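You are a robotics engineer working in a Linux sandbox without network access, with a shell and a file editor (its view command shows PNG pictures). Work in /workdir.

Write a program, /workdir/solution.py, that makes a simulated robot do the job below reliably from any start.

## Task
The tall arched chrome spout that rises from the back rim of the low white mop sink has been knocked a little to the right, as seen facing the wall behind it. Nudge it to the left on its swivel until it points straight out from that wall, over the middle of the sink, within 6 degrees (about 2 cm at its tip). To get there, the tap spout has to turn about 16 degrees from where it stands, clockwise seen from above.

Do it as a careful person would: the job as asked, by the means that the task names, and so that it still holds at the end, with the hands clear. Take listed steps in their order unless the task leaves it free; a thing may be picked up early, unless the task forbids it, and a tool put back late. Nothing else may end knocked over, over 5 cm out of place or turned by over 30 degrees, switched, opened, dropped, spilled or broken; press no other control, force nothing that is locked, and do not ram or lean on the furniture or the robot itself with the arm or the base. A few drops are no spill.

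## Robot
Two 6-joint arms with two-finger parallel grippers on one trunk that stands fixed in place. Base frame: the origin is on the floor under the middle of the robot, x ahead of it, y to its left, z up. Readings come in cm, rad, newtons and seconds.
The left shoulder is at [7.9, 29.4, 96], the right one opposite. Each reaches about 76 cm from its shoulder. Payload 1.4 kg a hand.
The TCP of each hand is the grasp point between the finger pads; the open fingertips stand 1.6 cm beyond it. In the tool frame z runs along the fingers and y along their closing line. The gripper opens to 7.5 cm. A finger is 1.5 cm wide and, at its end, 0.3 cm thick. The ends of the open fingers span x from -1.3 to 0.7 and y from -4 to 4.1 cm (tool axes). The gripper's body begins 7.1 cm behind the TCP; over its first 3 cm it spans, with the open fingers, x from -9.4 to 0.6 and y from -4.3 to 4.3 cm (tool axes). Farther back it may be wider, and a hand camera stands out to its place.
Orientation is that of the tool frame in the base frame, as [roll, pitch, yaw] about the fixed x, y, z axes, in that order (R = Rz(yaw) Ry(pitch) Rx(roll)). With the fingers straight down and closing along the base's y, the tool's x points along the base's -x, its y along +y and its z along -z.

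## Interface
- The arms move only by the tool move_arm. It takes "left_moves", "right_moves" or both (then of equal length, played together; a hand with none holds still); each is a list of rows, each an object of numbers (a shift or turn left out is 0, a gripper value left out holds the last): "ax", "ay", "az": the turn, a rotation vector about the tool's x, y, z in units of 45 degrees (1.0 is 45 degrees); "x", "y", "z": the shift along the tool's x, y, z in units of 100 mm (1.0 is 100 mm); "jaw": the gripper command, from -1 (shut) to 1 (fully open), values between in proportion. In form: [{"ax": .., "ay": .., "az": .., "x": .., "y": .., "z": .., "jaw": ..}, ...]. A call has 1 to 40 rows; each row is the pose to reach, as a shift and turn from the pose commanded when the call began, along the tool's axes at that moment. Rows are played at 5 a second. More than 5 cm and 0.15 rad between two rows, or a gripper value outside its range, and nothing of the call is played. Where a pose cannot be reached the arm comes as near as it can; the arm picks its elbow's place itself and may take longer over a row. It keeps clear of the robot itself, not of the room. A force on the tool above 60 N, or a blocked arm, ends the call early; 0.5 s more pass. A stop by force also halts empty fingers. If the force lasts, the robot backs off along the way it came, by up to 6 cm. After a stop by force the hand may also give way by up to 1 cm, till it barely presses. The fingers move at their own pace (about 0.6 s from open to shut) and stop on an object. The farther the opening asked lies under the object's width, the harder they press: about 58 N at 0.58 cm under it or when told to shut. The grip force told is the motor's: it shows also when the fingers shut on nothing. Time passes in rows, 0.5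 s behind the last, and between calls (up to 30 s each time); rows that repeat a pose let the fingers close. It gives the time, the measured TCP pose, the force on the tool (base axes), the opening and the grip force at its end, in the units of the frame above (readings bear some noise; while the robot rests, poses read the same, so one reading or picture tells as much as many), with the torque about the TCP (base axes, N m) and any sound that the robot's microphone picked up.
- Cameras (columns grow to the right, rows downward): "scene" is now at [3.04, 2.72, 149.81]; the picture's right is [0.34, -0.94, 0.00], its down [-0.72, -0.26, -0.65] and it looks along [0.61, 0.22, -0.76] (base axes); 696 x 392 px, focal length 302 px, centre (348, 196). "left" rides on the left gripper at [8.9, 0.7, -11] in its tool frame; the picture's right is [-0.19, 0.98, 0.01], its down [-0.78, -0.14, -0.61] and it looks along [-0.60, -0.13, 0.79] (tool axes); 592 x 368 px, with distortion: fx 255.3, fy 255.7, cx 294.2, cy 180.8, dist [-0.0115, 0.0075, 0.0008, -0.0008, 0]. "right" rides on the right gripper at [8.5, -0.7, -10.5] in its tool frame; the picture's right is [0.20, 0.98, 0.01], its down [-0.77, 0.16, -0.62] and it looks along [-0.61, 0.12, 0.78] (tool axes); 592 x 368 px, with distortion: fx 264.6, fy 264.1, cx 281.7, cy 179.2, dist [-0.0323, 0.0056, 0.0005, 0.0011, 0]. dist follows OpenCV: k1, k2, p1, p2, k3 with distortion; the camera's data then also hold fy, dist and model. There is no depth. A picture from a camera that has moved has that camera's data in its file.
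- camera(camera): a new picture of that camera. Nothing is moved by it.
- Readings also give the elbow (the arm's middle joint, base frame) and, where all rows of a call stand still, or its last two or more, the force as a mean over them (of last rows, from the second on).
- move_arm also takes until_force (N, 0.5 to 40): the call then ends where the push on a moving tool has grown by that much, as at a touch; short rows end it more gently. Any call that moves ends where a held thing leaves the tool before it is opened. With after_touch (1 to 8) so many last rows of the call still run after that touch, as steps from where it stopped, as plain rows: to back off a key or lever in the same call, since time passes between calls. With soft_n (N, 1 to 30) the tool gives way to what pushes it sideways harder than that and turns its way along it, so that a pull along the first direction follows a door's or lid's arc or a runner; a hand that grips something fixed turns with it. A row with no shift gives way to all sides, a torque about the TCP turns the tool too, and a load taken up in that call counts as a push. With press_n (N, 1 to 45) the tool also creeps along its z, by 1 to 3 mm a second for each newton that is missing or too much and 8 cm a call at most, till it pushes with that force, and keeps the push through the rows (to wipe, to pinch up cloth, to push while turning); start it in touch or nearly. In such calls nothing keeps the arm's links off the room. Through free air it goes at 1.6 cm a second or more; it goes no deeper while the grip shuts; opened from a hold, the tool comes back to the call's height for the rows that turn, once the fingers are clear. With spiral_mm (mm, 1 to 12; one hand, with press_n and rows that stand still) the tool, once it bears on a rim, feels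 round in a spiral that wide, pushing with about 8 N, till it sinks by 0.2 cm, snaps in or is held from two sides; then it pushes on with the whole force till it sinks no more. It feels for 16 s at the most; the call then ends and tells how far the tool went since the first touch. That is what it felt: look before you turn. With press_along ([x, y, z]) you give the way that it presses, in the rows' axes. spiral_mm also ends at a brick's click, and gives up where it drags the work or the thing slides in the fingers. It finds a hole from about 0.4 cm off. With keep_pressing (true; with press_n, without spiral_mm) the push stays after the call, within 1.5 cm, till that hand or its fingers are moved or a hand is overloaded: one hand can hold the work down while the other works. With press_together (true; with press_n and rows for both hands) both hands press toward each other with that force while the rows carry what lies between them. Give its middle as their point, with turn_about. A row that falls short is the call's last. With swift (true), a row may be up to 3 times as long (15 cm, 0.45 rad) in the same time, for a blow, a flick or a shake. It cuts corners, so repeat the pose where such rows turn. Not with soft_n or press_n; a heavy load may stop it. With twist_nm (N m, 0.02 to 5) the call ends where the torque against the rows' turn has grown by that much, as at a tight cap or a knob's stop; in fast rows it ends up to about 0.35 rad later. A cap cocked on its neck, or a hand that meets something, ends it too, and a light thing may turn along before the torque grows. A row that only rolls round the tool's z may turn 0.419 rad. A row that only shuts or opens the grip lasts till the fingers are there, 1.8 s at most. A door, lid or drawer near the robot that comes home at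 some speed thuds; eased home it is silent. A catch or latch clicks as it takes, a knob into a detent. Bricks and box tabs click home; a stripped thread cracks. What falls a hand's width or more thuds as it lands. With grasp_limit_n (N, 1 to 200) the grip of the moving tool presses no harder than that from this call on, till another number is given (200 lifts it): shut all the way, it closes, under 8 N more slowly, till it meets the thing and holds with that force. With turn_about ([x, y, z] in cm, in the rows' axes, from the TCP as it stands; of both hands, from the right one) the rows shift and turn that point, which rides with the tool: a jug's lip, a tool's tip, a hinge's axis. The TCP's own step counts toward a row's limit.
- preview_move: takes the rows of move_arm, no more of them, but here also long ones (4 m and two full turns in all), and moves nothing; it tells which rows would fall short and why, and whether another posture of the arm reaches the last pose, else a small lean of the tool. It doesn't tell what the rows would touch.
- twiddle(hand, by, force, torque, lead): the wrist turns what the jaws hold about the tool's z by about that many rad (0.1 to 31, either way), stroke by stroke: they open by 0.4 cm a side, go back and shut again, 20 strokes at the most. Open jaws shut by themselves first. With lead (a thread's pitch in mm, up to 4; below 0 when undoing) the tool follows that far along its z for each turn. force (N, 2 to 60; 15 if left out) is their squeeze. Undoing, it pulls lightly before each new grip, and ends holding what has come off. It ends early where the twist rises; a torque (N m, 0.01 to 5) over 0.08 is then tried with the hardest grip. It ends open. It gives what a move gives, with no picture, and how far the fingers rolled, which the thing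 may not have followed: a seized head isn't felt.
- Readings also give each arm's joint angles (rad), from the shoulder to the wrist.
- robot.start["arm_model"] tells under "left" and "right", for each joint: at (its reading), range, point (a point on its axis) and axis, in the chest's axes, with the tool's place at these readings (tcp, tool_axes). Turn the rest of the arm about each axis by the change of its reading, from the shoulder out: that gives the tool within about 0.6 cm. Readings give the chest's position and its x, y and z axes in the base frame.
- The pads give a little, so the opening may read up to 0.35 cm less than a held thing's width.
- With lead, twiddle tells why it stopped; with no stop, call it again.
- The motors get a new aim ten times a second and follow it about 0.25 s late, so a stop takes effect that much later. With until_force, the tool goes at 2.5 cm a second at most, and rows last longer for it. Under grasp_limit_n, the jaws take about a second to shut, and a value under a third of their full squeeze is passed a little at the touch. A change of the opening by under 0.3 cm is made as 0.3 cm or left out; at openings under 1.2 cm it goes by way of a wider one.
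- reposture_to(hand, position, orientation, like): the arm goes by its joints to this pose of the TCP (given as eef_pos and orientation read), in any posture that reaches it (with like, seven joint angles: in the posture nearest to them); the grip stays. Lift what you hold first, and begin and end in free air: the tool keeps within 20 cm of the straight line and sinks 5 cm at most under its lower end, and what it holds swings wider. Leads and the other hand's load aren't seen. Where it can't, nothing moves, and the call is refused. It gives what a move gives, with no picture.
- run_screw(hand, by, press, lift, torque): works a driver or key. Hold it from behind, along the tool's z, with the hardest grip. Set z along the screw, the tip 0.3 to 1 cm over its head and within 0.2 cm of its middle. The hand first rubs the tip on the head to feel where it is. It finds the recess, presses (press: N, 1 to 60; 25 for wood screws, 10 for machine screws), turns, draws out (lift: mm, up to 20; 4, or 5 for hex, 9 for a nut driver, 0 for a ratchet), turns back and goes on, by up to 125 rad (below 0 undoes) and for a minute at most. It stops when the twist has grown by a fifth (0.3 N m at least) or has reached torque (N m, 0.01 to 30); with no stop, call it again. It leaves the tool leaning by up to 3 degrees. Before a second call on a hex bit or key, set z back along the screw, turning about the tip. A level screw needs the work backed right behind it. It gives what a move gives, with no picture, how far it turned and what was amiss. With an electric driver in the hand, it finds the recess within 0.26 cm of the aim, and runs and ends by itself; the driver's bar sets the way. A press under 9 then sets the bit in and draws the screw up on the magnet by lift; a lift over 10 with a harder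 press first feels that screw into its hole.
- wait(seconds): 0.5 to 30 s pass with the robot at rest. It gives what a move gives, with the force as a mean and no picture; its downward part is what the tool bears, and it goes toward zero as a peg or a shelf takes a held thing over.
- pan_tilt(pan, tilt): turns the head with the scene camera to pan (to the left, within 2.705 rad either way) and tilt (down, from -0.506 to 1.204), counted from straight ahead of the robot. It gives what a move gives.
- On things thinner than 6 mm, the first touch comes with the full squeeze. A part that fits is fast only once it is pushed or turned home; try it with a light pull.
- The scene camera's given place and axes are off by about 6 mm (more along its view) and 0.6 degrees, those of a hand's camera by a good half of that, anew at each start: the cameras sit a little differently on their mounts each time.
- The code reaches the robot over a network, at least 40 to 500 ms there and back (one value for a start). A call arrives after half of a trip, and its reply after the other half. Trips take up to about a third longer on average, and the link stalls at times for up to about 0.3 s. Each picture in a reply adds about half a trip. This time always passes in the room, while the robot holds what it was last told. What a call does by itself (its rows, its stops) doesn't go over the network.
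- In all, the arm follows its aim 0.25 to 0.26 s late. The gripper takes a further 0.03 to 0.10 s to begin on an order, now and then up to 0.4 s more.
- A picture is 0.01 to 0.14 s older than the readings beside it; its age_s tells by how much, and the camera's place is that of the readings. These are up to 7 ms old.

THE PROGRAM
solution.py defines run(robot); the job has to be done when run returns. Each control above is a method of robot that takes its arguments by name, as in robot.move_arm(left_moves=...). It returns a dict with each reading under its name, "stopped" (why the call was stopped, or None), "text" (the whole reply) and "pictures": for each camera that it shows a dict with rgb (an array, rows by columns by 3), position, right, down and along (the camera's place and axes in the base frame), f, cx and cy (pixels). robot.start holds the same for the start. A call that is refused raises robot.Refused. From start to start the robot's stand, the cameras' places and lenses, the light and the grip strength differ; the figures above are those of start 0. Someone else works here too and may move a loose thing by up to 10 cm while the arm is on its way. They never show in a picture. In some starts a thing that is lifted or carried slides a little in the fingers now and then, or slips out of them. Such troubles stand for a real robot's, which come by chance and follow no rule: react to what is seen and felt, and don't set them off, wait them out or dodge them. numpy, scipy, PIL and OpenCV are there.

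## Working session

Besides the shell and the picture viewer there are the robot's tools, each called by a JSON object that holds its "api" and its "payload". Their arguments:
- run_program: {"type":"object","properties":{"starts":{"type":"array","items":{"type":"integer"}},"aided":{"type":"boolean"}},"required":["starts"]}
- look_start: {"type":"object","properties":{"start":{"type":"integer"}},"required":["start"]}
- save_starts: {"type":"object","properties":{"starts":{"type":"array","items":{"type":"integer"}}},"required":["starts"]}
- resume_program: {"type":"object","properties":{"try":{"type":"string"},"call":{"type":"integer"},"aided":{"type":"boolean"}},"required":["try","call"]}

Start 0 reads:
time: 0.0
left_eef_pos: [34.27, 19.69, 88.74]
left_orientation: [3.136, 0.003, 3.141]
left_ft_force: [0.0, -0.6, 0.0]
left_ft_torque: [0.03, 0.0, 0.05]
left_grip_width: 7.51
left_finger_force: 0.0
left_joint angles: [0.309, 0.323, 0.0, 1.82, 0.997, 1.576, 0.307]
left_elbow: [15.89, 26.8, 121.0]
right_eef_pos: [37.92, -10.09, 87.32]
right_orientation: [3.136, -0.005, -3.138]
right_ft_force: [-1.1, -0.9, -0.5]
right_ft_torque: [-0.02, 0.03, 0.0]
right_grip_width: 7.51
right_finger_force: 0.2
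right_joint angles: [0.499, 0.607, 0.0, 1.457, 1.079, 1.562, 0.496]
right_elbow: [21.0, -21.8, 117.69]
chest position: [0.02, -0.0, 96.0]
chest axes: [[1.0, 0.0, 0.0], [0.0, 1.0, 0.0], [0.0, 0.0, 1.0]]
head pan, tilt: [0.342, 0.867]
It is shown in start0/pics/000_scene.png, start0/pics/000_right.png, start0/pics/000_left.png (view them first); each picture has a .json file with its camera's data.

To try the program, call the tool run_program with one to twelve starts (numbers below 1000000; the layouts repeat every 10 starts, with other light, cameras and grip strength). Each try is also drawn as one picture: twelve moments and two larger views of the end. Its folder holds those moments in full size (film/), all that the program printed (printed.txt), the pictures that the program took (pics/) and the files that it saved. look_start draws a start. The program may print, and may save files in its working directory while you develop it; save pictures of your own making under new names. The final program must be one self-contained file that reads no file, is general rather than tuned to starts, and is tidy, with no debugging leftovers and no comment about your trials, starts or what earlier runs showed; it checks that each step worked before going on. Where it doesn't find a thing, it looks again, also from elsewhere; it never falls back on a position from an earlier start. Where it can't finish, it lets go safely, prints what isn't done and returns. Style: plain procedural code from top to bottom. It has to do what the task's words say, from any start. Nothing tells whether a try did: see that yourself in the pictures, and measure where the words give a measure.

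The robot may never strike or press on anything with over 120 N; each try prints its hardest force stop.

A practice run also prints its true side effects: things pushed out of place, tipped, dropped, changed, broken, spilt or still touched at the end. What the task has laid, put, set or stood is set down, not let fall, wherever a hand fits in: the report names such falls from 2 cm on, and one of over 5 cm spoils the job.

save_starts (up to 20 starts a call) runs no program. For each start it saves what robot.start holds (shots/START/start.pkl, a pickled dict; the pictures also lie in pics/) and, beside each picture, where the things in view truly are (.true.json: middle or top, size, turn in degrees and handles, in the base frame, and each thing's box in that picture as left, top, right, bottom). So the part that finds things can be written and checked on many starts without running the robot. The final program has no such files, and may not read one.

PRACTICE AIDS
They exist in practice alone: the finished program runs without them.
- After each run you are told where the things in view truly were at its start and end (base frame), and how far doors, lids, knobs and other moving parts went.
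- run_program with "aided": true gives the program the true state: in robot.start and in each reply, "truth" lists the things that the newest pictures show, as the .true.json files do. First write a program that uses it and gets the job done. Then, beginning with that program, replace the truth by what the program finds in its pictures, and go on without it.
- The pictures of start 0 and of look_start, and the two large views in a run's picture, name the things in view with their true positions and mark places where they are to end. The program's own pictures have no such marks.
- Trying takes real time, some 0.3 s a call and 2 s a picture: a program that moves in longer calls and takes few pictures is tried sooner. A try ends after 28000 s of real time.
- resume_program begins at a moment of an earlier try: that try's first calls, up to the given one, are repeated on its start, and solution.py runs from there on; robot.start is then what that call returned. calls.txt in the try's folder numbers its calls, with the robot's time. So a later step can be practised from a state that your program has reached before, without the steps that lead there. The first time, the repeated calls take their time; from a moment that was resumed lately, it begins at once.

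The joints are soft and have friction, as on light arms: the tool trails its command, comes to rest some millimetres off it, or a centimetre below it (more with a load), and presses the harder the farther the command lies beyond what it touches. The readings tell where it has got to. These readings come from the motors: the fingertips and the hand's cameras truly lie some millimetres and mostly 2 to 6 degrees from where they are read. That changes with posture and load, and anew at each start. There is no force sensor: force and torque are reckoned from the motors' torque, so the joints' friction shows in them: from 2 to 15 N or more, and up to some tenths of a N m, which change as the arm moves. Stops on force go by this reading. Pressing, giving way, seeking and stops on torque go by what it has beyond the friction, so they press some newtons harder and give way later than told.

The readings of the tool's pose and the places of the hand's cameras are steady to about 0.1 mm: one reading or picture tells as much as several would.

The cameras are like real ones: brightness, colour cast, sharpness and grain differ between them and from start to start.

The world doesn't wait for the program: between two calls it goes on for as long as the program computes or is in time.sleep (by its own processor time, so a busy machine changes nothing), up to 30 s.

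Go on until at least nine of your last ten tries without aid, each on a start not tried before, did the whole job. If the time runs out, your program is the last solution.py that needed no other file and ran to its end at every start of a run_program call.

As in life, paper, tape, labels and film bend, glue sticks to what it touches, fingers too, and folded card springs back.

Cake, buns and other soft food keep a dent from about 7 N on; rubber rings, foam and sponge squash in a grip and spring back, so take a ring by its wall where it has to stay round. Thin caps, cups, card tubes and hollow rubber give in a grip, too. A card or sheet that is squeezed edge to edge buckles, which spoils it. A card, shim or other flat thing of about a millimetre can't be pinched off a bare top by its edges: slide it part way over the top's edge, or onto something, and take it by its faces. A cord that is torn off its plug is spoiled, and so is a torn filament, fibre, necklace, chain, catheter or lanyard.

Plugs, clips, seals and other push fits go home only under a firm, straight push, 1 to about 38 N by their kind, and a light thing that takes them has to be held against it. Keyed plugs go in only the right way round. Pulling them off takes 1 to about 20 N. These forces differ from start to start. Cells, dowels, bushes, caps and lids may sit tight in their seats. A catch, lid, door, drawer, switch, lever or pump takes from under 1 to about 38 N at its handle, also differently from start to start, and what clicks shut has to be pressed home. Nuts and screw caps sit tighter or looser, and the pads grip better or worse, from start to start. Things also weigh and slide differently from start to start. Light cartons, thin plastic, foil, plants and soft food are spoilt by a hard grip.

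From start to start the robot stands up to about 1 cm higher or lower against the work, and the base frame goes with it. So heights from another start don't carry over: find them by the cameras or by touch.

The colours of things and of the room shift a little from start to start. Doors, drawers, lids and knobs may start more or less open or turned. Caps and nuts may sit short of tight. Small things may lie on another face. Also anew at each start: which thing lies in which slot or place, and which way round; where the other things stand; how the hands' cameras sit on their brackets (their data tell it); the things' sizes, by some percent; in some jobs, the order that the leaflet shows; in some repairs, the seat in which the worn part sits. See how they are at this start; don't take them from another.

```bash
cd /workdir; ls -laR . | head -50; cat start0/pics/*.json
```

```text
.:
total 16
drwxr-xr-x  4 agent agent 4096 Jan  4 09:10 .
drwxr-xr-x 22 root  root  4096 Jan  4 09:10 ..
drwxr-xr-x  2 agent agent 4096 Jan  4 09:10 pics
drwxr-xr-x  3 agent agent 4096 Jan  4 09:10 start0

./pics:
total 8
drwxr-xr-x 2 agent agent 4096 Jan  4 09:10 .
drwxr-xr-x 4 agent agent 4096 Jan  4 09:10 ..

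./start0:
total 12
drwxr-xr-x 3 agent agent 4096 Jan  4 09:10 .
drwxr-xr-x 4 agent agent 4096 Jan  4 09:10 ..
drwxr-xr-x 2 agent agent 4096 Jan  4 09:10 pics

./start0/pics:
total 1076
drwxr-xr-x 2 agent agent   4096 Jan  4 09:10 .
drwxr-xr-x 3 agent agent   4096 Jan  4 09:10 ..
-rw-r--r-- 1 agent agent    274 Jan  1  1970 000_left.json
-rw-r--r-- 1 agent agent 294243 Jan  1  1970 000_left.png
-rw-r--r-- 1 agent agent    275 Jan  1  1970 000_right.json
-rw-r--r-- 1 agent agent 321299 Jan  1  1970 000_right.png
-rw-r--r-- 1 agent agent    192 Jan  1  1970 000_scene.json
-rw-r--r-- 1 agent agent 459734 Jan  1  1970 000_scene.png
{"position": [25.39, 20.34, 99.76], "right": [0.1904, 0.9817, -0.0082], "down": [0.7746, -0.1452, 0.6156], "along": [0.6031, -0.1235, -0.788], "f": 255.3, "cx": 294.2, "cy": 180.8, "fy": 255.7, "dist": [-0.0115, 0.0075, 0.0008, -0.0008, 0], "model": "radial", "age_s": 0.05}{"position": [29.57, -10.86, 97.89], "right": [-0.2061, 0.9785, -0.0004], "down": [0.7702, 0.1624, 0.6168], "along": [0.6036, 0.1268, -0.7872], "f": 264.6, "cx": 281.7, "cy": 179.2, "fy": 264.1, "dist": [-0.0323, 0.0056, 0.0005, 0.0011, 0], "model": "radial", "age_s": 0.045}{"position": [3.04, 2.72, 149.81], "right": [0.3355, -0.942, 0.0], "down": [-0.7185, -0.2559, -0.6467], "along": [0.6092, 0.217, -0.7627], "f": 301.9, "cx": 348.0, "cy": 196.0, "age_s": 0.047}
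```

View /workdir/start0/pics/000_scene.png

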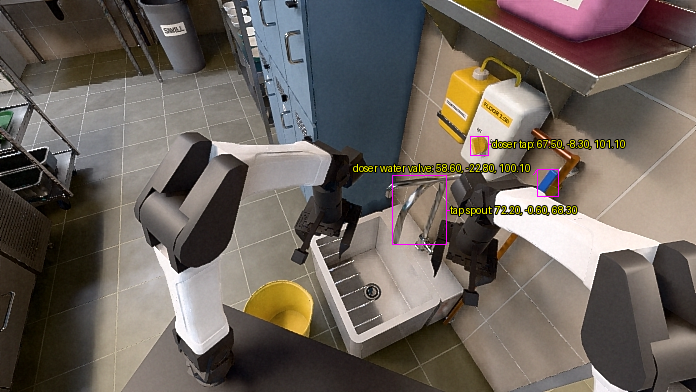

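View /workdir/start0/pics/000_left.png

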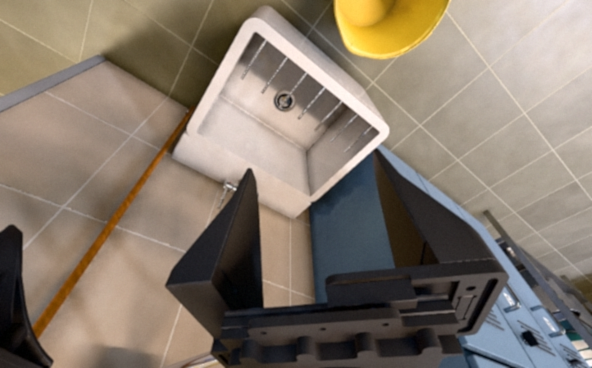

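View /workdir/start0/pics/000_right.png

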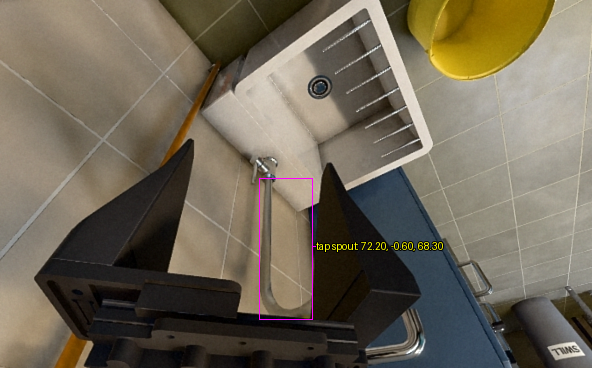

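{"api": "save_starts", "payload": {"starts": [0,1,2,3,4,5,6,7,8,9,10,11,12,13,14,15,16,17,18,19]}}

```text
shots/0: start.pkl, pics/000_scene.true.json, pics/000_right.true.json, pics/000_left.true.json
shots/1: start.pkl, pics/000_scene.true.json, pics/000_right.true.json, pics/000_left.true.json
shots/2: start.pkl, pics/000_scene.true.json, pics/000_right.true.json, pics/000_left.true.json
shots/3: start.pkl, pics/000_scene.true.json, pics/000_right.true.json, pics/000_left.true.json
shots/4: start.pkl, pics/000_scene.true.json, pics/000_right.true.json, pics/000_left.true.json
shots/5: start.pkl, pics/000_scene.true.json, pics/000_right.true.json, pics/000_left.true.json
shots/6: start.pkl, pics/000_scene.true.json, pics/000_right.true.json, pics/000_left.true.json
shots/7: start.pkl, pics/000_scene.true.json, pics/000_right.true.json, pics/000_left.true.json
shots/8: start.pkl, pics/000_scene.true.json, pics/000_right.true.json, pics/000_left.true.json
shots/9: start.pkl, pics/000_scene.true.json, pics/000_right.true.json, pics/000_left.true.json
shots/10: start.pkl, pics/000_scene.true.json, pics/000_right.true.json, pics/000_left.true.json
shots/11: start.pkl, pics/000_scene.true.json, pics/000_right.true.json, pics/000_left.true.json
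shots/12: start.pkl, pics/000_scene.true.json, pics/000_right.true.json, pics/000_left.true.json
shots/13: start.pkl, pics/000_scene.true.json, pics/000_right.true.json, pics/000_left.true.json
shots/14: start.pkl, pics/000_scene.true.json, pics/000_right.true.json, pics/000_left.true.json
shots/15: start.pkl, pics/000_scene.true.json, pics/000_right.true.json, pics/000_left.true.json
shots/16: start.pkl, pics/000_scene.true.json, pics/000_right.true.json, pics/000_left.true.json
shots/17: start.pkl, pics/000_scene.true.json, pics/000_right.true.json, pics/000_left.true.json
shots/18: start.pkl, pics/000_scene.true.json, pics/000_right.true.json, pics/000_left.true.json
shots/19: start.pkl, pics/000_scene.true.json, pics/000_right.true.json, pics/000_left.true.json
```

```bash
cd /workdir; ls shots/0/pics; for f in shots/0/pics/*.true.json; do echo $f; cat $f; echo; done; python3 -c "
import pickle
d=pickle.load(open('shots/0/start.pkl','rb'))
for k,v in d.items():
    if k!='pictures': print(k,':',v)
for k,v in d['pictures'].items(): print(k,{a:(b if a!='rgb' else b.shape) for a,b in v.items()})
"; nproc; free -g; python3 -c "import cv2,scipy,numpy;print(cv2.__version__,scipy.__version__,numpy.__version__)"; pip list 2>/dev/null
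```

```text
000_left.json
000_left.png
000_left.true.json
000_right.json
000_right.png
000_right.true.json
000_scene.json
000_scene.png
000_scene.true.json
shots/0/pics/000_left.true.json
{"time_s": 0.0, "things": [{"name": "tap spout", "centre": [72.2, -0.6, 68.3], "handles": [[61.3, 5.7, 68.4]], "moves": "turns", "axis": [0.0, 0.0, 1.0], "pivot": [79.5, -4.8, 41.1], "now": 16.0, "shut_open": [0.0, 60.0]}, {"name": "doser water valve", "centre": [58.6, -22.8, 100.1], "handles": [[58.4, -22.6, 102.6]], "moves": "turns", "axis": [-0.7, 0.72, 0.0], "pivot": [60.3, -24.5, 97.1], "now": 90.0, "shut_open": [0.0, 90.0]}, {"name": "doser tap", "centre": [67.5, -8.3, 101.1], "handles": [[66.9, -7.6, 101.1]], "moves": "turns", "axis": [0.7, -0.72, 0.0], "pivot": [68.3, -9.1, 101.1], "now": 0.0, "shut_open": [0.0, 90.0]}]}
shots/0/pics/000_right.true.json
{"time_s": 0.0, "things": [{"name": "tap spout", "centre": [72.2, -0.6, 68.3], "handles": [[61.3, 5.7, 68.4]], "moves": "turns", "axis": [0.0, 0.0, 1.0], "pivot": [79.5, -4.8, 41.1], "now": 16.0, "shut_open": [0.0, 60.0], "box": [259, 178, 312, 319]}, {"name": "doser water valve", "centre": [58.6, -22.8, 100.1], "handles": [[58.4, -22.6, 102.6]], "moves": "turns", "axis": [-0.7, 0.72, 0.0], "pivot": [60.3, -24.5, 97.1], "now": 90.0, "shut_open": [0.0, 90.0]}, {"name": "doser tap", "centre": [67.5, -8.3, 101.1], "handles": [[66.9, -7.6, 101.1]], "moves": "turns", "axis": [0.7, -0.72, 0.0], "pivot": [68.3, -9.1, 101.1], "now": 0.0, "shut_open": [0.0, 90.0]}]}
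shots/0/pics/000_scene.true.json
{"time_s": 0.0, "things": [{"name": "tap spout", "centre": [72.2, -0.6, 68.3], "handles": [[61.3, 5.7, 68.4]], "moves": "turns", "axis": [0.0, 0.0, 1.0], "pivot": [79.5, -4.8, 41.1], "now": 16.0, "shut_open": [0.0, 60.0], "box": [392, 175, 446, 244]}, {"name": "doser water valve", "centre": [58.6, -22.8, 100.1], "handles": [[58.4, -22.6, 102.6]], "moves": "turns", "axis": [-0.7, 0.72, 0.0], "pivot": [60.3, -24.5, 97.1], "now": 90.0, "shut_open": [0.0, 90.0], "box": [537, 169, 558, 196]}, {"name": "doser tap", "centre": [67.5, -8.3, 101.1], "handles": [[66.9, -7.6, 101.1]], "moves": "turns", "axis": [0.7, -0.72, 0.0], "pivot": [68.3, -9.1, 101.1], "now": 0.0, "shut_open": [0.0, 90.0], "box": [470, 136, 488, 155]}]}
stopped : None
text : time: 0.0
left_eef_pos: [34.27, 19.69, 88.74]
left_orientation: [3.136, 0.003, 3.141]
left_ft_force: [0.0, -0.6, 0.0]
left_ft_torque: [0.03, 0.0, 0.05]
left_grip_width: 7.51
left_finger_force: 0.0
left_joint angles: [0.309, 0.323, 0.0, 1.82, 0.997, 1.576, 0.307]
left_elbow: [15.89, 26.8, 121.0]
right_eef_pos: [37.92, -10.09, 87.32]
right_orientation: [3.136, -0.005, -3.138]
right_ft_force: [-1.1, -0.9, -0.5]
right_ft_torque: [-0.02, 0.03, 0.0]
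right_grip_width: 7.51
right_finger_force: 0.2
right_joint angles: [0.499, 0.607, 0.0, 1.457, 1.079, 1.562, 0.496]
right_elbow: [21.0, -21.8, 117.69]
chest position: [0.02, -0.0, 96.0]
chest axes: [[1.0, 0.0, 0.0], [0.0, 1.0, 0.0], [0.0, 0.0, 1.0]]
head pan, tilt: [0.342, 0.867]
time : 0.0
left_eef_pos : [34.27, 19.69, 88.74]
left_orientation : [3.136, 0.003, 3.141]
left_ft_force : [0.0, -0.6, 0.0]
left_ft_torque : [0.03, 0.0, 0.05]
left_grip_width : 7.51
left_finger_force : 0.0
left_joint angles : [0.309, 0.323, 0.0, 1.82, 0.997, 1.576, 0.307]
left_elbow : [15.89, 26.8, 121.0]
right_eef_pos : [37.92, -10.09, 87.32]
right_orientation : [3.136, -0.005, -3.138]
right_ft_force : [-1.1, -0.9, -0.5]
right_ft_torque : [-0.02, 0.03, 0.0]
right_grip_width : 7.51
right_finger_force : 0.2
right_joint angles : [0.499, 0.607, 0.0, 1.457, 1.079, 1.562, 0.496]
right_elbow : [21.0, -21.8, 117.69]
chest position : [0.02, -0.0, 96.0]
chest axes : [[1.0, 0.0, 0.0], [0.0, 1.0, 0.0], [0.0, 0.0, 1.0]]
head pan, tilt : [0.342, 0.867]
arm_model : {'left': {'at': [0.30875, 0.32376, 0.0, 1.8202, 0.99658, 1.57638, 0.30788], 'range': [[-2.58309, 3.01942], [-1.53589, 2.05949], [0.0, 0.0], [0.03491, 3.05433], [-1.53589, 1.53589], [0.03491, 3.10669], [-2.05949, 2.05949]], 'point': [[6.0, 30.0, -4.09], [7.9, 29.39, 0.0], [7.9, 29.39, 0.0], [15.9, 26.84, 25.03], [38.62, 19.6, 16.79], [42.39, 18.4, 9.39], [38.64, 19.61, 5.86]], 'axis': [[0.0, 0.0, -1.0], [0.3038, 0.9527, 0.0], [0.0, 0.0, 0.0], [0.3038, 0.9527, 0.0], [0.3038, 0.9527, 0.0], [0.9527, -0.3038, 0.0012], [-0.0029, -0.005, 1.0]], 'slides': [False, False, False, False, False, False, False], 'tcp': [34.27, 19.68, -7.26], 'tool_axes': [[-1.0, 0.0008, -0.0029], [0.0008, 1.0, 0.005], [0.0029, 0.005, -1.0]]}, 'right': {'at': [0.49864, 0.60807, 0.0,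 1.45718, 1.07879, 1.56294, 0.49498], 'range': [[-2.58309, 3.01942], [-1.53589, 2.05949], [0.0, 0.0], [0.03491, 3.05433], [-1.53589, 1.53589], [0.03491, 3.10669], [-2.05949, 2.05949]], 'point': [[6.0, -30.0, -4.09], [7.76, -29.04, 0.0], [7.76, -29.04, 0.0], [21.0, -21.83, 21.67], [42.44, -10.15, 15.32], [45.89, -8.27, 7.91], [42.4, -10.14, 4.39]], 'axis': [[0.0, 0.0, 1.0], [-0.4783, 0.8782, 0.0], [0.0, 0.0, 0.0], [-0.4783, 0.8782, 0.0], [-0.4783, 0.8782, 0.0], [-0.8782, -0.4783, 0.0025], [-0.006, 0.0057, -1.0]], 'slides': [False, False, False, False, False, False, False], 'tcp': [37.93, -10.08, -8.68], 'tool_axes': [[-1.0, -0.0038, 0.0059], [-0.0037, 1.0, 0.0057], [-0.006, 0.0057, -1.0]]}}
scene {'position': array([  3.04,   2.72, 149.81]), 'right': array([ 0.3355, -0.942 ,  0.    ]), 'down': array([-0.7185, -0.2559, -0.6467]), 'along': array([ 0.6092,  0.217 , -0.7627]), 'f': 301.9, 'cx': 348.0, 'cy': 196.0, 'age_s': 0.047, 'rgb': (392, 696, 3)}
right {'position': array([ 29.57, -10.86,  97.89]), 'right': array([-2.061e-01,  9.785e-01, -4.000e-04]), 'down': array([0.7702, 0.1624, 0.6168]), 'along': array([ 0.6036,  0.1268, -0.7872]), 'f': 264.6, 'cx': 281.7, 'cy': 179.2, 'fy': 264.1, 'dist': array([-0.0323,  0.0056,  0.0005,  0.0011,  0.    ]), 'model': 'radial', 'age_s': 0.045, 'rgb': (368, 592, 3)}
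left {'position': array([25.39, 20.34, 99.76]), 'right': array([ 0.1904,  0.9817, -0.0082]), 'down': array([ 0.7746, -0.1452,  0.6156]), 'along': array([ 0.6031, -0.1235, -0.788 ]), 'f': 255.3, 'cx': 294.2, 'cy': 180.8, 'fy': 255.7, 'dist': array([-0.0115,  0.0075,  0.0008, -0.0008,  0.    ]), 'model': 'radial', 'age_s': 0.05, 'rgb': (368, 592, 3)}
2
               total        used        free      shared  buff/cache   available
Mem:               3           0           3           0           0           3
Swap:              0           0           0
4.12.0 1.16.1 2.3.5
```

```bash
cd /workdir; python3 -c "
import pickle,json
import numpy as np
from PIL import Image
ims=[]
for s in range(20):
    d=pickle.load(open(f'shots/{s}/start.pkl','rb'))
    t=json.load(open(f'shots/{s}/pics/000_scene.true.json'))
    print(s,d['left_eef_pos'],d['right_eef_pos'],[d[k] for k in d if 'head' in k]); print('   ',t)
    ims.append(d['pictures']['scene']['rgb'])
for j in range(2):
    Image.fromarray(np.vstack([np.hstack(ims[j*10+2*i:j*10+2*i+2]) for i in range(5)])).save(f'm{j}.png')
"
```

```text
0 [34.27, 19.69, 88.74] [37.92, -10.09, 87.32] [[0.342, 0.867]]
    {'time_s': 0.0, 'things': [{'name': 'tap spout', 'centre': [72.2, -0.6, 68.3], 'handles': [[61.3, 5.7, 68.4]], 'moves': 'turns', 'axis': [0.0, 0.0, 1.0], 'pivot': [79.5, -4.8, 41.1], 'now': 16.0, 'shut_open': [0.0, 60.0], 'box': [392, 175, 446, 244]}, {'name': 'doser water valve', 'centre': [58.6, -22.8, 100.1], 'handles': [[58.4, -22.6, 102.6]], 'moves': 'turns', 'axis': [-0.7, 0.72, 0.0], 'pivot': [60.3, -24.5, 97.1], 'now': 90.0, 'shut_open': [0.0, 90.0], 'box': [537, 169, 558, 196]}, {'name': 'doser tap', 'centre': [67.5, -8.3, 101.1], 'handles': [[66.9, -7.6, 101.1]], 'moves': 'turns', 'axis': [0.7, -0.72, 0.0], 'pivot':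 [68.3, -9.1, 101.1], 'now': 0.0, 'shut_open': [0.0, 90.0], 'box': [470, 136, 488, 155]}]}
1 [40.64, 22.04, 83.92] [36.79, -13.88, 90.14] [[-0.389, 1.037]]
    {'time_s': 0.0, 'things': [{'name': 'tap spout', 'centre': [74.9, -1.9, 67.4], 'handles': [[63.5, 3.4, 67.6]], 'moves': 'turns', 'axis': [0.0, 0.0, 1.0], 'pivot': [82.5, -5.5, 40.2], 'now': 16.0, 'shut_open': [0.0, 60.0], 'box': [268, 130, 300, 196]}, {'name': 'doser water valve', 'centre': [63.1, -25.1, 99.3], 'handles': [[62.9, -24.9, 101.7]], 'moves': 'turns', 'axis': [-0.75, 0.66, 0.0], 'pivot': [64.9, -26.7, 96.2], 'now': 90.0, 'shut_open': [0.0, 90.0], 'box': [336, 79, 342, 93]}, {'name': 'doser tap', 'centre': [70.8, -9.9, 100.2], 'handles': [[70.1, -9.3, 100.2]], 'moves': 'turns', 'axis': [0.75, -0.66, 0.0], 'pivot': [71.7, -10.7, 100.2], 'now': 0.0, 'shut_open': [0.0, 90.0], 'box': [277, 82, 293, 98]}]}
2 [40.91, 27.89, 85.8] [33.21, -4.05, 86.4] [[0.035, 0.977]]
    {'time_s': 0.0, 'things': [{'name': 'tap spout', 'centre': [74.0, 5.5, 68.7], 'handles': [[62.4, 10.3, 68.8]], 'moves': 'turns', 'axis': [0.0, 0.0, 1.0], 'pivot': [81.8, 2.2, 41.5], 'now': 16.0, 'shut_open': [0.0, 60.0], 'box': [317, 125, 351, 202]}, {'name': 'doser water valve', 'centre': [63.3, -18.2, 100.5], 'handles': [[63.0, -18.0, 103.0]], 'moves': 'turns', 'axis': [-0.78, 0.63, 0.0], 'pivot': [65.1, -19.7, 97.5], 'now': 90.0, 'shut_open': [0.0, 90.0], 'box': [424, 81, 440, 117]}, {'name': 'doser tap', 'centre': [70.3, -2.7, 101.5], 'handles': [[69.6, -2.1, 101.5]], 'moves': 'turns', 'axis': [0.78, -0.63, 0.0], 'pivot': [71.2, -3.4, 101.5], 'now': 0.0, 'shut_open': [0.0, 90.0], 'box': [358, 70, 376, 90]}, {'name': 'sixth locker latch', 'centre': [77.9, 52.2, 77.6], 'handles': [[76.7, 53.1, 77.7]], 'moves': 'turns', 'axis': [0.78, -0.63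, 0.0], 'pivot': [78.0, 52.1, 77.7], 'now': 90.0, 'shut_open': [0.0, 90.0]}]}
3 [34.05, 20.11, 90.5] [36.51, -14.83, 92.09] [[-0.305, 1.114]]
    {'time_s': 0.0, 'things': [{'name': 'tap spout', 'centre': [72.4, -6.8, 69.0], 'handles': [[62.0, 0.3, 69.1]], 'moves': 'turns', 'axis': [0.0, 0.0, 1.0], 'pivot': [79.4, -11.5, 41.8], 'now': 16.0, 'shut_open': [0.0, 60.0], 'box': [296, 103, 327, 169]}, {'name': 'doser tap', 'centre': [67.2, -14.0, 101.8], 'handles': [[66.6, -13.3, 101.8]], 'moves': 'turns', 'axis': [0.64, -0.77, 0.0], 'pivot': [67.9, -14.9, 101.8], 'now': 0.0, 'shut_open': [0.0, 90.0], 'box': [315, 54, 331, 72]}]}
4 [36.78, 14.42, 91.94] [40.06, -20.02, 91.56] [[-0.291, 0.935]]
    {'time_s': 0.0, 'things': [{'name': 'tap spout', 'centre': [71.1, -9.9, 68.8], 'handles': [[60.2, -3.4, 68.9]], 'moves': 'turns', 'axis': [0.0, 0.0, 1.0], 'pivot': [78.3, -14.2, 41.6], 'now': 16.0, 'shut_open': [0.0, 60.0], 'box': [303, 148, 332, 222]}, {'name': 'doser water valve', 'centre': [57.2, -31.8, 100.6], 'handles': [[57.0, -31.6, 103.1]], 'moves': 'turns', 'axis': [-0.69, 0.73, 0.0], 'pivot': [58.7, -33.5, 97.6], 'now': 90.0, 'shut_open': [0.0, 90.0]}, {'name': 'doser tap', 'centre': [66.3, -17.4, 101.6], 'handles': [[65.6, -16.7, 101.6]], 'moves': 'turns', 'axis': [0.69, -0.73, 0.0], 'pivot': [67.1, -18.3, 101.6], 'now': 0.0, 'shut_open': [0.0, 90.0], 'box': [329, 102, 345, 119]}]}
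5 [27.23, 35.04, 80.53] [27.17, 0.99, 87.36] [[0.778, 0.887]]
    {'time_s': 0.0, 'things': [{'name': 'tap spout', 'centre': [54.4, 46.6, 67.3], 'handles': [[42.1, 43.9, 67.4]], 'moves': 'turns', 'axis': [0.0, 0.0, 1.0], 'pivot': [62.6, 48.4, 40.1], 'now': 16.0, 'shut_open': [0.0, 60.0], 'box': [352, 170, 385, 237]}, {'name': 'doser tap', 'centre': [56.1, 37.8, 100.1], 'handles': [[55.1, 37.9, 100.1]], 'moves': 'turns', 'axis': [1.0, -0.06, 0.0], 'pivot': [57.2, 37.7, 100.1], 'now': 0.0, 'shut_open': [0.0, 90.0], 'box': [398, 132, 413, 149]}, {'name': 'doser water valve', 'centre': [59.3, 21.1, 99.1], 'handles': [[59.0, 21.1, 101.6]], 'moves': 'turns', 'axis': [-1.0, 0.06, 0.0], 'pivot': [61.6, 21.0, 96.1], 'now': 90.0, 'shut_open': [0.0, 90.0], 'box': [454, 149, 472, 178]}]}
6 [18.58, 62.9, 91.64] [27.09, 1.3, 90.06] [[0.428, 1.201]]
    {'time_s': 0.0, 'things': [{'name': 'tap spout', 'centre': [51.8, 51.8, 68.2], 'handles': [[39.7, 48.3, 68.3]], 'moves': 'turns', 'axis': [0.0, 0.0, 1.0], 'pivot': [59.9, 54.1, 41.0], 'now': 16.0, 'shut_open': [0.0, 60.0], 'box': [274, 85, 308, 158]}, {'name': 'sixth locker latch', 'centre': [25.5, 90.6, 77.0], 'handles': [[24.0, 90.6, 77.2]], 'moves': 'turns', 'axis': [1.0, 0.0, 0.0], 'pivot': [25.6, 90.6, 77.2], 'now': 90.0, 'shut_open': [0.0, 90.0]}, {'name': 'doser water valve', 'centre': [58.3, 26.6, 100.0], 'handles': [[58.0, 26.6, 102.4]], 'moves': 'turns', 'axis': [-1.0, 0.0, 0.0], 'pivot': [60.6, 26.6, 97.0], 'now': 90.0, 'shut_open': [0.0, 90.0], 'box': [354, 28, 363, 64]}, {'name': 'doser tap', 'centre': [54.0, 43.1, 101.0], 'handles': [[53.1, 43.1, 101.0]], 'moves': 'turns', 'axis': [1.0, 0.0, 0.0], 'pivot': [55.2, 43.1, 101.0], 'now': 0.0, 'shut_open': [0.0, 90.0], 'box': [287, 28, 304, 48]}]}
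7 [36.8, 14.6, 91.61] [38.31, -17.65, 85.6] [[0.258, 0.948]]
    {'time_s': 0.0, 'things': [{'name': 'tap spout', 'centre': [72.8, -8.2, 67.4], 'handles': [[62.2, -1.4, 67.5]], 'moves': 'turns', 'axis': [0.0, 0.0, 1.0], 'pivot': [79.9, -12.7, 40.2], 'now': 16.0, 'shut_open': [0.0, 60.0], 'box': [402, 146, 457, 219]}, {'name': 'doser water valve', 'centre': [58.3, -29.7, 99.2], 'handles': [[58.1, -29.5, 101.7]], 'moves': 'turns', 'axis': [-0.66, 0.75, 0.0], 'pivot': [59.8, -31.5, 96.2], 'now': 90.0, 'shut_open': [0.0, 90.0], 'box': [555, 135, 578, 155]}, {'name': 'doser tap', 'centre': [67.8, -15.6, 100.2], 'handles': [[67.2, -14.9, 100.2]], 'moves': 'turns', 'axis': [0.66, -0.75, 0.0], 'pivot': [68.5, -16.5, 100.2], 'now': 0.0, 'shut_open': [0.0, 90.0], 'box': [485, 104, 504, 124]}]}
8 [35.11, 18.13, 87.86] [41.94, -16.46, 82.88] [[0.229, 1.084]]
    {'time_s': 0.0, 'things': [{'name': 'tap spout', 'centre': [78.8, -7.7, 67.5], 'handles': [[68.0, -1.4, 67.6]], 'moves': 'turns', 'axis': [0.0, 0.0, 1.0], 'pivot': [86.1, -12.0, 40.4], 'now': 16.0, 'shut_open': [0.0, 60.0], 'box': [395, 91, 446, 161]}, {'name': 'doser water valve', 'centre': [65.1, -29.8, 99.4], 'handles': [[64.9, -29.6, 101.8]], 'moves': 'turns', 'axis': [-0.69, 0.72, 0.0], 'pivot': [66.7, -31.5, 96.3], 'now': 90.0, 'shut_open': [0.0, 90.0], 'box': [533, 62, 563, 100]}, {'name': 'doser tap', 'centre': [74.1, -15.3, 100.3], 'handles': [[73.5, -14.7, 100.3]], 'moves': 'turns', 'axis': [0.69, -0.72, 0.0], 'pivot': [74.9, -16.2, 100.3], 'now': 0.0, 'shut_open': [0.0, 90.0], 'box': [475, 37, 493, 58]}]}
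9 [36.26, 15.7, 87.03] [37.91, -10.3, 84.57] [[-0.099, 0.942]]
    {'time_s': 0.0, 'things': [{'name': 'tap spout', 'centre': [70.4, -3.4, 68.9], 'handles': [[59.5, 2.8, 69.0]], 'moves': 'turns', 'axis': [0.0, 0.0, 1.0], 'pivot': [77.7, -7.6, 41.7], 'now': 16.0, 'shut_open': [0.0, 60.0], 'box': [320, 148, 349, 217]}, {'name': 'doser water valve', 'centre': [57.0, -25.7, 100.7], 'handles': [[56.8, -25.5, 103.2]], 'moves': 'turns', 'axis': [-0.7, 0.71, 0.0], 'pivot': [58.6, -27.3, 97.7], 'now': 90.0, 'shut_open': [0.0, 90.0], 'box': [412, 117, 425, 147]}, {'name': 'doser tap', 'centre': [65.8, -11.1, 101.7], 'handles': [[65.1, -10.4, 101.7]], 'moves': 'turns', 'axis': [0.7, -0.71, 0.0], 'pivot': [66.6, -11.9, 101.7], 'now': 0.0, 'shut_open': [0.0, 90.0], 'box': [354, 106, 370, 123]}]}
10 [35.41, 23.9, 87.42] [32.12, -8.8, 90.6] [[-0.255, 0.885]]
    {'time_s': 0.0, 'things': [{'name': 'tap spout', 'centre': [72.2, -0.6, 68.3], 'handles': [[61.3, 5.7, 68.4]], 'moves': 'turns', 'axis': [0.0, 0.0, 1.0], 'pivot': [79.5, -4.8, 41.1], 'now': 16.0, 'shut_open': [0.0, 60.0], 'box': [269, 164, 310, 244]}, {'name': 'doser water valve', 'centre': [58.6, -22.8, 100.1], 'handles': [[58.4, -22.6, 102.6]], 'moves': 'turns', 'axis': [-0.7, 0.72, 0.0], 'pivot': [60.3, -24.4, 97.1], 'now': 90.0, 'shut_open': [0.0, 90.0], 'box': [371, 109, 382, 145]}, {'name': 'doser tap', 'centre': [67.5, -8.2, 101.1], 'handles': [[66.9, -7.6, 101.1]], 'moves': 'turns', 'axis': [0.7, -0.72, 0.0], 'pivot': [68.3, -9.1, 101.1], 'now': 0.0, 'shut_open': [0.0, 90.0], 'box': [295, 104, 315, 124]}]}
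11 [42.22, 24.74, 87.2] [37.79, -10.92, 83.05] [[0.281, 0.771]]
    {'time_s': 0.0, 'things': [{'name': 'tap spout', 'centre': [74.9, -1.9, 67.4], 'handles': [[63.5, 3.4, 67.6]], 'moves': 'turns', 'axis': [0.0, 0.0, 1.0], 'pivot': [82.5, -5.5, 40.2], 'now': 16.0, 'shut_open': [0.0, 60.0], 'box': [376, 200, 410, 256]}, {'name': 'doser water valve', 'centre': [63.1, -25.1, 99.3], 'handles': [[62.9, -24.9, 101.7]], 'moves': 'turns', 'axis': [-0.75, 0.66, 0.0], 'pivot': [64.9, -26.7, 96.2], 'now': 90.0, 'shut_open': [0.0, 90.0], 'box': [475, 189, 493, 214]}, {'name': 'doser tap', 'centre': [70.8, -9.9, 100.2], 'handles': [[70.1, -9.3, 100.2]], 'moves': 'turns', 'axis': [0.75, -0.66, 0.0], 'pivot': [71.7, -10.7, 100.2], 'now': 0.0, 'shut_open': [0.0, 90.0], 'box': [427, 170, 441, 184]}, {'name': 'sixth locker latch', 'centre': [80.7, 44.6, 76.3], 'handles': [[79.6, 45.6, 76.4]], 'moves': 'turns', 'axis': [0.75, -0.66, 0.0], 'pivot': [80.8, 44.5, 76.4], 'now': 90.0, 'shut_open': [0.0, 90.0]}]}
12 [33.15, 21.22, 84.34] [32.62, -6.63, 86.71] [[-0.211, 1.035]]
    {'time_s': 0.0, 'things': [{'name': 'tap spout', 'centre': [74.0, 5.5, 68.7], 'handles': [[62.4, 10.3, 68.8]], 'moves': 'turns', 'axis': [0.0, 0.0, 1.0], 'pivot': [81.8, 2.2, 41.5], 'now': 16.0, 'shut_open': [0.0, 60.0], 'box': [260, 104, 301, 191]}, {'name': 'doser water valve', 'centre': [63.3, -18.2, 100.5], 'handles': [[63.0, -18.0, 103.0]], 'moves': 'turns', 'axis': [-0.78, 0.63, 0.0], 'pivot': [65.1, -19.7, 97.5], 'now': 90.0, 'shut_open': [0.0, 90.0], 'box': [357, 45, 368, 83]}, {'name': 'doser tap', 'centre': [70.3, -2.7, 101.5], 'handles': [[69.6, -2.1, 101.5]], 'moves': 'turns', 'axis': [0.78, -0.63, 0.0], 'pivot': [71.2, -3.4, 101.5], 'now': 0.0, 'shut_open': [0.0, 90.0], 'box': [280, 43, 300, 65]}]}
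13 [43.56, 20.97, 84.73] [37.94, -17.9, 90.78] [[0.351, 1.098]]
    {'time_s': 0.0, 'things': [{'name': 'tap spout', 'centre': [72.4, -6.8, 69.0], 'handles': [[62.0, 0.3, 69.1]], 'moves': 'turns', 'axis': [0.0, 0.0, 1.0], 'pivot': [79.4, -11.5, 41.8], 'now': 16.0, 'shut_open': [0.0, 60.0], 'box': [407, 109, 469, 172]}, {'name': 'doser tap', 'centre': [67.2, -14.0, 101.8], 'handles': [[66.6, -13.3, 101.8]], 'moves': 'turns', 'axis': [0.64, -0.77, 0.0], 'pivot': [67.9, -14.9, 101.8], 'now': 0.0, 'shut_open': [0.0, 90.0], 'box': [504, 58, 523, 80]}]}
14 [36.53, 15.18, 82.4] [37.39, -18.54, 87.69] [[-0.234, 0.827]]
    {'time_s': 0.0, 'things': [{'name': 'tap spout', 'centre': [71.1, -9.9, 68.8], 'handles': [[60.2, -3.4, 68.9]], 'moves': 'turns', 'axis': [0.0, 0.0, 1.0], 'pivot': [78.3, -14.2, 41.6], 'now': 16.0, 'shut_open': [0.0, 60.0], 'box': [315, 180, 339, 244]}, {'name': 'doser water valve', 'centre': [57.2, -31.8, 100.6], 'handles': [[57.0, -31.6, 103.1]], 'moves': 'turns', 'axis': [-0.69, 0.73, 0.0], 'pivot': [58.7, -33.5, 97.6], 'now': 90.0, 'shut_open': [0.0, 90.0], 'box': [396, 148, 404, 165]}, {'name': 'doser tap', 'centre': [66.3, -17.4, 101.6], 'handles': [[65.6, -16.7, 101.6]], 'moves': 'turns', 'axis': [0.69, -0.73, 0.0], 'pivot': [67.1, -18.3, 101.6], 'now': 0.0, 'shut_open': [0.0, 90.0], 'box': [342, 143, 355, 157]}]}
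15 [31.33, 40.71, 85.99] [27.31, 1.08, 90.35] [[1.18, 1.173]]
    {'time_s': 0.0, 'things': [{'name': 'tap spout', 'centre': [54.4, 46.6, 67.3], 'handles': [[42.1, 43.9, 67.4]], 'moves': 'turns', 'axis': [0.0, 0.0, 1.0], 'pivot': [62.6, 48.4, 40.1], 'now': 16.0, 'shut_open': [0.0, 60.0], 'box': [418, 94, 486, 164]}, {'name': 'doser tap', 'centre': [56.1, 37.8, 100.1], 'handles': [[55.1, 37.9, 100.1]], 'moves': 'turns', 'axis': [1.0, -0.06, 0.0], 'pivot': [57.2, 37.7, 100.1], 'now': 0.0, 'shut_open': [0.0, 90.0], 'box': [530, 51, 550, 74]}, {'name': 'doser water valve', 'centre': [59.3, 21.1, 99.1], 'handles': [[59.0, 21.1, 101.6]], 'moves': 'turns', 'axis': [-1.0, 0.06, 0.0], 'pivot': [61.6, 21.0, 96.1], 'now': 90.0, 'shut_open': [0.0, 90.0], 'box': [582, 97, 627, 134]}]}
16 [18.62, 62.71, 85.58] [27.05, 2.07, 87.3] [[1.204, 1.112]]
    {'time_s': 0.0, 'things': [{'name': 'tap spout', 'centre': [51.8, 51.8, 68.2], 'handles': [[39.7, 48.3, 68.3]], 'moves': 'turns', 'axis': [0.0, 0.0, 1.0], 'pivot': [59.9, 54.1, 41.0], 'now': 16.0, 'shut_open': [0.0, 60.0], 'box': [408, 101, 473, 171]}, {'name': 'sixth locker latch', 'centre': [25.5, 90.6, 77.0], 'handles': [[24.0, 90.6, 77.2]], 'moves': 'turns', 'axis': [1.0, 0.0, 0.0], 'pivot': [25.6, 90.6, 77.2], 'now': 90.0, 'shut_open': [0.0, 90.0]}, {'name': 'doser water valve', 'centre': [58.3, 26.6, 100.0], 'handles': [[58.0, 26.6, 102.4]], 'moves': 'turns', 'axis': [-1.0, 0.0, 0.0], 'pivot': [60.6, 26.6, 97.0], 'now': 90.0, 'shut_open': [0.0, 90.0], 'box': [566, 98, 607, 135]}, {'name': 'doser tap', 'centre': [54.0, 43.1, 101.0], 'handles': [[53.1, 43.1, 101.0]], 'moves': 'turns', 'axis': [1.0, 0.0, 0.0], 'pivot': [55.2, 43.1, 101.0], 'now': 0.0, 'shut_open': [0.0, 90.0], 'box': [512, 57, 532, 78]}]}
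17 [42.3, 21.96, 82.1] [34.94, -18.31, 89.37] [[0.258, 1.161]]
    {'time_s': 0.0, 'things': [{'name': 'tap spout', 'centre': [72.8, -8.2, 67.4], 'handles': [[62.2, -1.4, 67.5]], 'moves': 'turns', 'axis': [0.0, 0.0, 1.0], 'pivot': [79.9, -12.7, 40.2], 'now': 16.0, 'shut_open': [0.0, 60.0], 'box': [391, 96, 442, 157]}, {'name': 'doser water valve', 'centre': [58.3, -29.7, 99.2], 'handles': [[58.1, -29.5, 101.7]], 'moves': 'turns', 'axis': [-0.66, 0.75, 0.0], 'pivot': [59.8, -31.5, 96.2], 'now': 90.0, 'shut_open': [0.0, 90.0], 'box': [538, 78, 555, 90]}, {'name': 'doser tap', 'centre': [67.8, -15.6, 100.2], 'handles': [[67.2, -14.9, 100.2]], 'moves': 'turns', 'axis': [0.66, -0.75, 0.0], 'pivot': [68.5, -16.5, 100.2], 'now': 0.0, 'shut_open': [0.0, 90.0], 'box': [472, 47, 490, 67]}, {'name': 'sixth locker latch', 'centre': [84.4, 37.2, 76.3], 'handles': [[83.4, 38.3, 76.4]], 'moves': 'turns', 'axis': [0.66, -0.75, 0.0], 'pivot': [84.5, 37.1, 76.4], 'now': 90.0, 'shut_open': [0.0, 90.0]}]}
18 [36.43, 15.22, 85.81] [36.45, -15.03, 89.89] [[-0.443, 1.054]]
    {'time_s': 0.0, 'things': [{'name': 'tap spout', 'centre': [78.8, -7.7, 67.5], 'handles': [[68.0, -1.4, 67.6]], 'moves': 'turns', 'axis': [0.0, 0.0, 1.0], 'pivot': [86.1, -12.0, 40.4], 'now': 16.0, 'shut_open': [0.0, 60.0], 'box': [239, 93, 282, 181]}, {'name': 'doser water valve', 'centre': [65.1, -29.8, 99.4], 'handles': [[64.9, -29.6, 101.8]], 'moves': 'turns', 'axis': [-0.69, 0.72, 0.0], 'pivot': [66.7, -31.5, 96.3], 'now': 90.0, 'shut_open': [0.0, 90.0], 'box': [329, 26, 341, 57]}, {'name': 'doser tap', 'centre': [74.1, -15.3, 100.3], 'handles': [[73.5, -14.7, 100.3]], 'moves': 'turns', 'axis': [0.69, -0.72, 0.0], 'pivot': [74.9, -16.2, 100.3], 'now': 0.0, 'shut_open': [0.0, 90.0], 'box': [252, 28, 273, 50]}]}
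19 [33.72, 20.68, 87.86] [37.52, -11.63, 88.42] [[0.122, 0.843]]
    {'time_s': 0.0, 'things': [{'name': 'tap spout', 'centre': [70.4, -3.4, 68.9], 'handles': [[59.5, 2.8, 69.0]], 'moves': 'turns', 'axis': [0.0, 0.0, 1.0], 'pivot': [77.7, -7.6, 41.7], 'now': 16.0, 'shut_open': [0.0, 60.0], 'box': [359, 182, 398, 252]}, {'name': 'doser water valve', 'centre': [57.0, -25.7, 100.7], 'handles': [[56.8, -25.5, 103.2]], 'moves': 'turns', 'axis': [-0.7, 0.71, 0.0], 'pivot': [58.6, -27.3, 97.7], 'now': 90.0, 'shut_open': [0.0, 90.0], 'box': [476, 164, 493, 189]}, {'name': 'doser tap', 'centre': [65.8, -11.1, 101.7], 'handles': [[65.1, -10.4, 101.7]], 'moves': 'turns', 'axis': [0.7, -0.71, 0.0], 'pivot': [66.6, -11.9, 101.7], 'now': 0.0, 'shut_open': [0.0, 90.0], 'box': [413, 143, 430, 161]}]}
```

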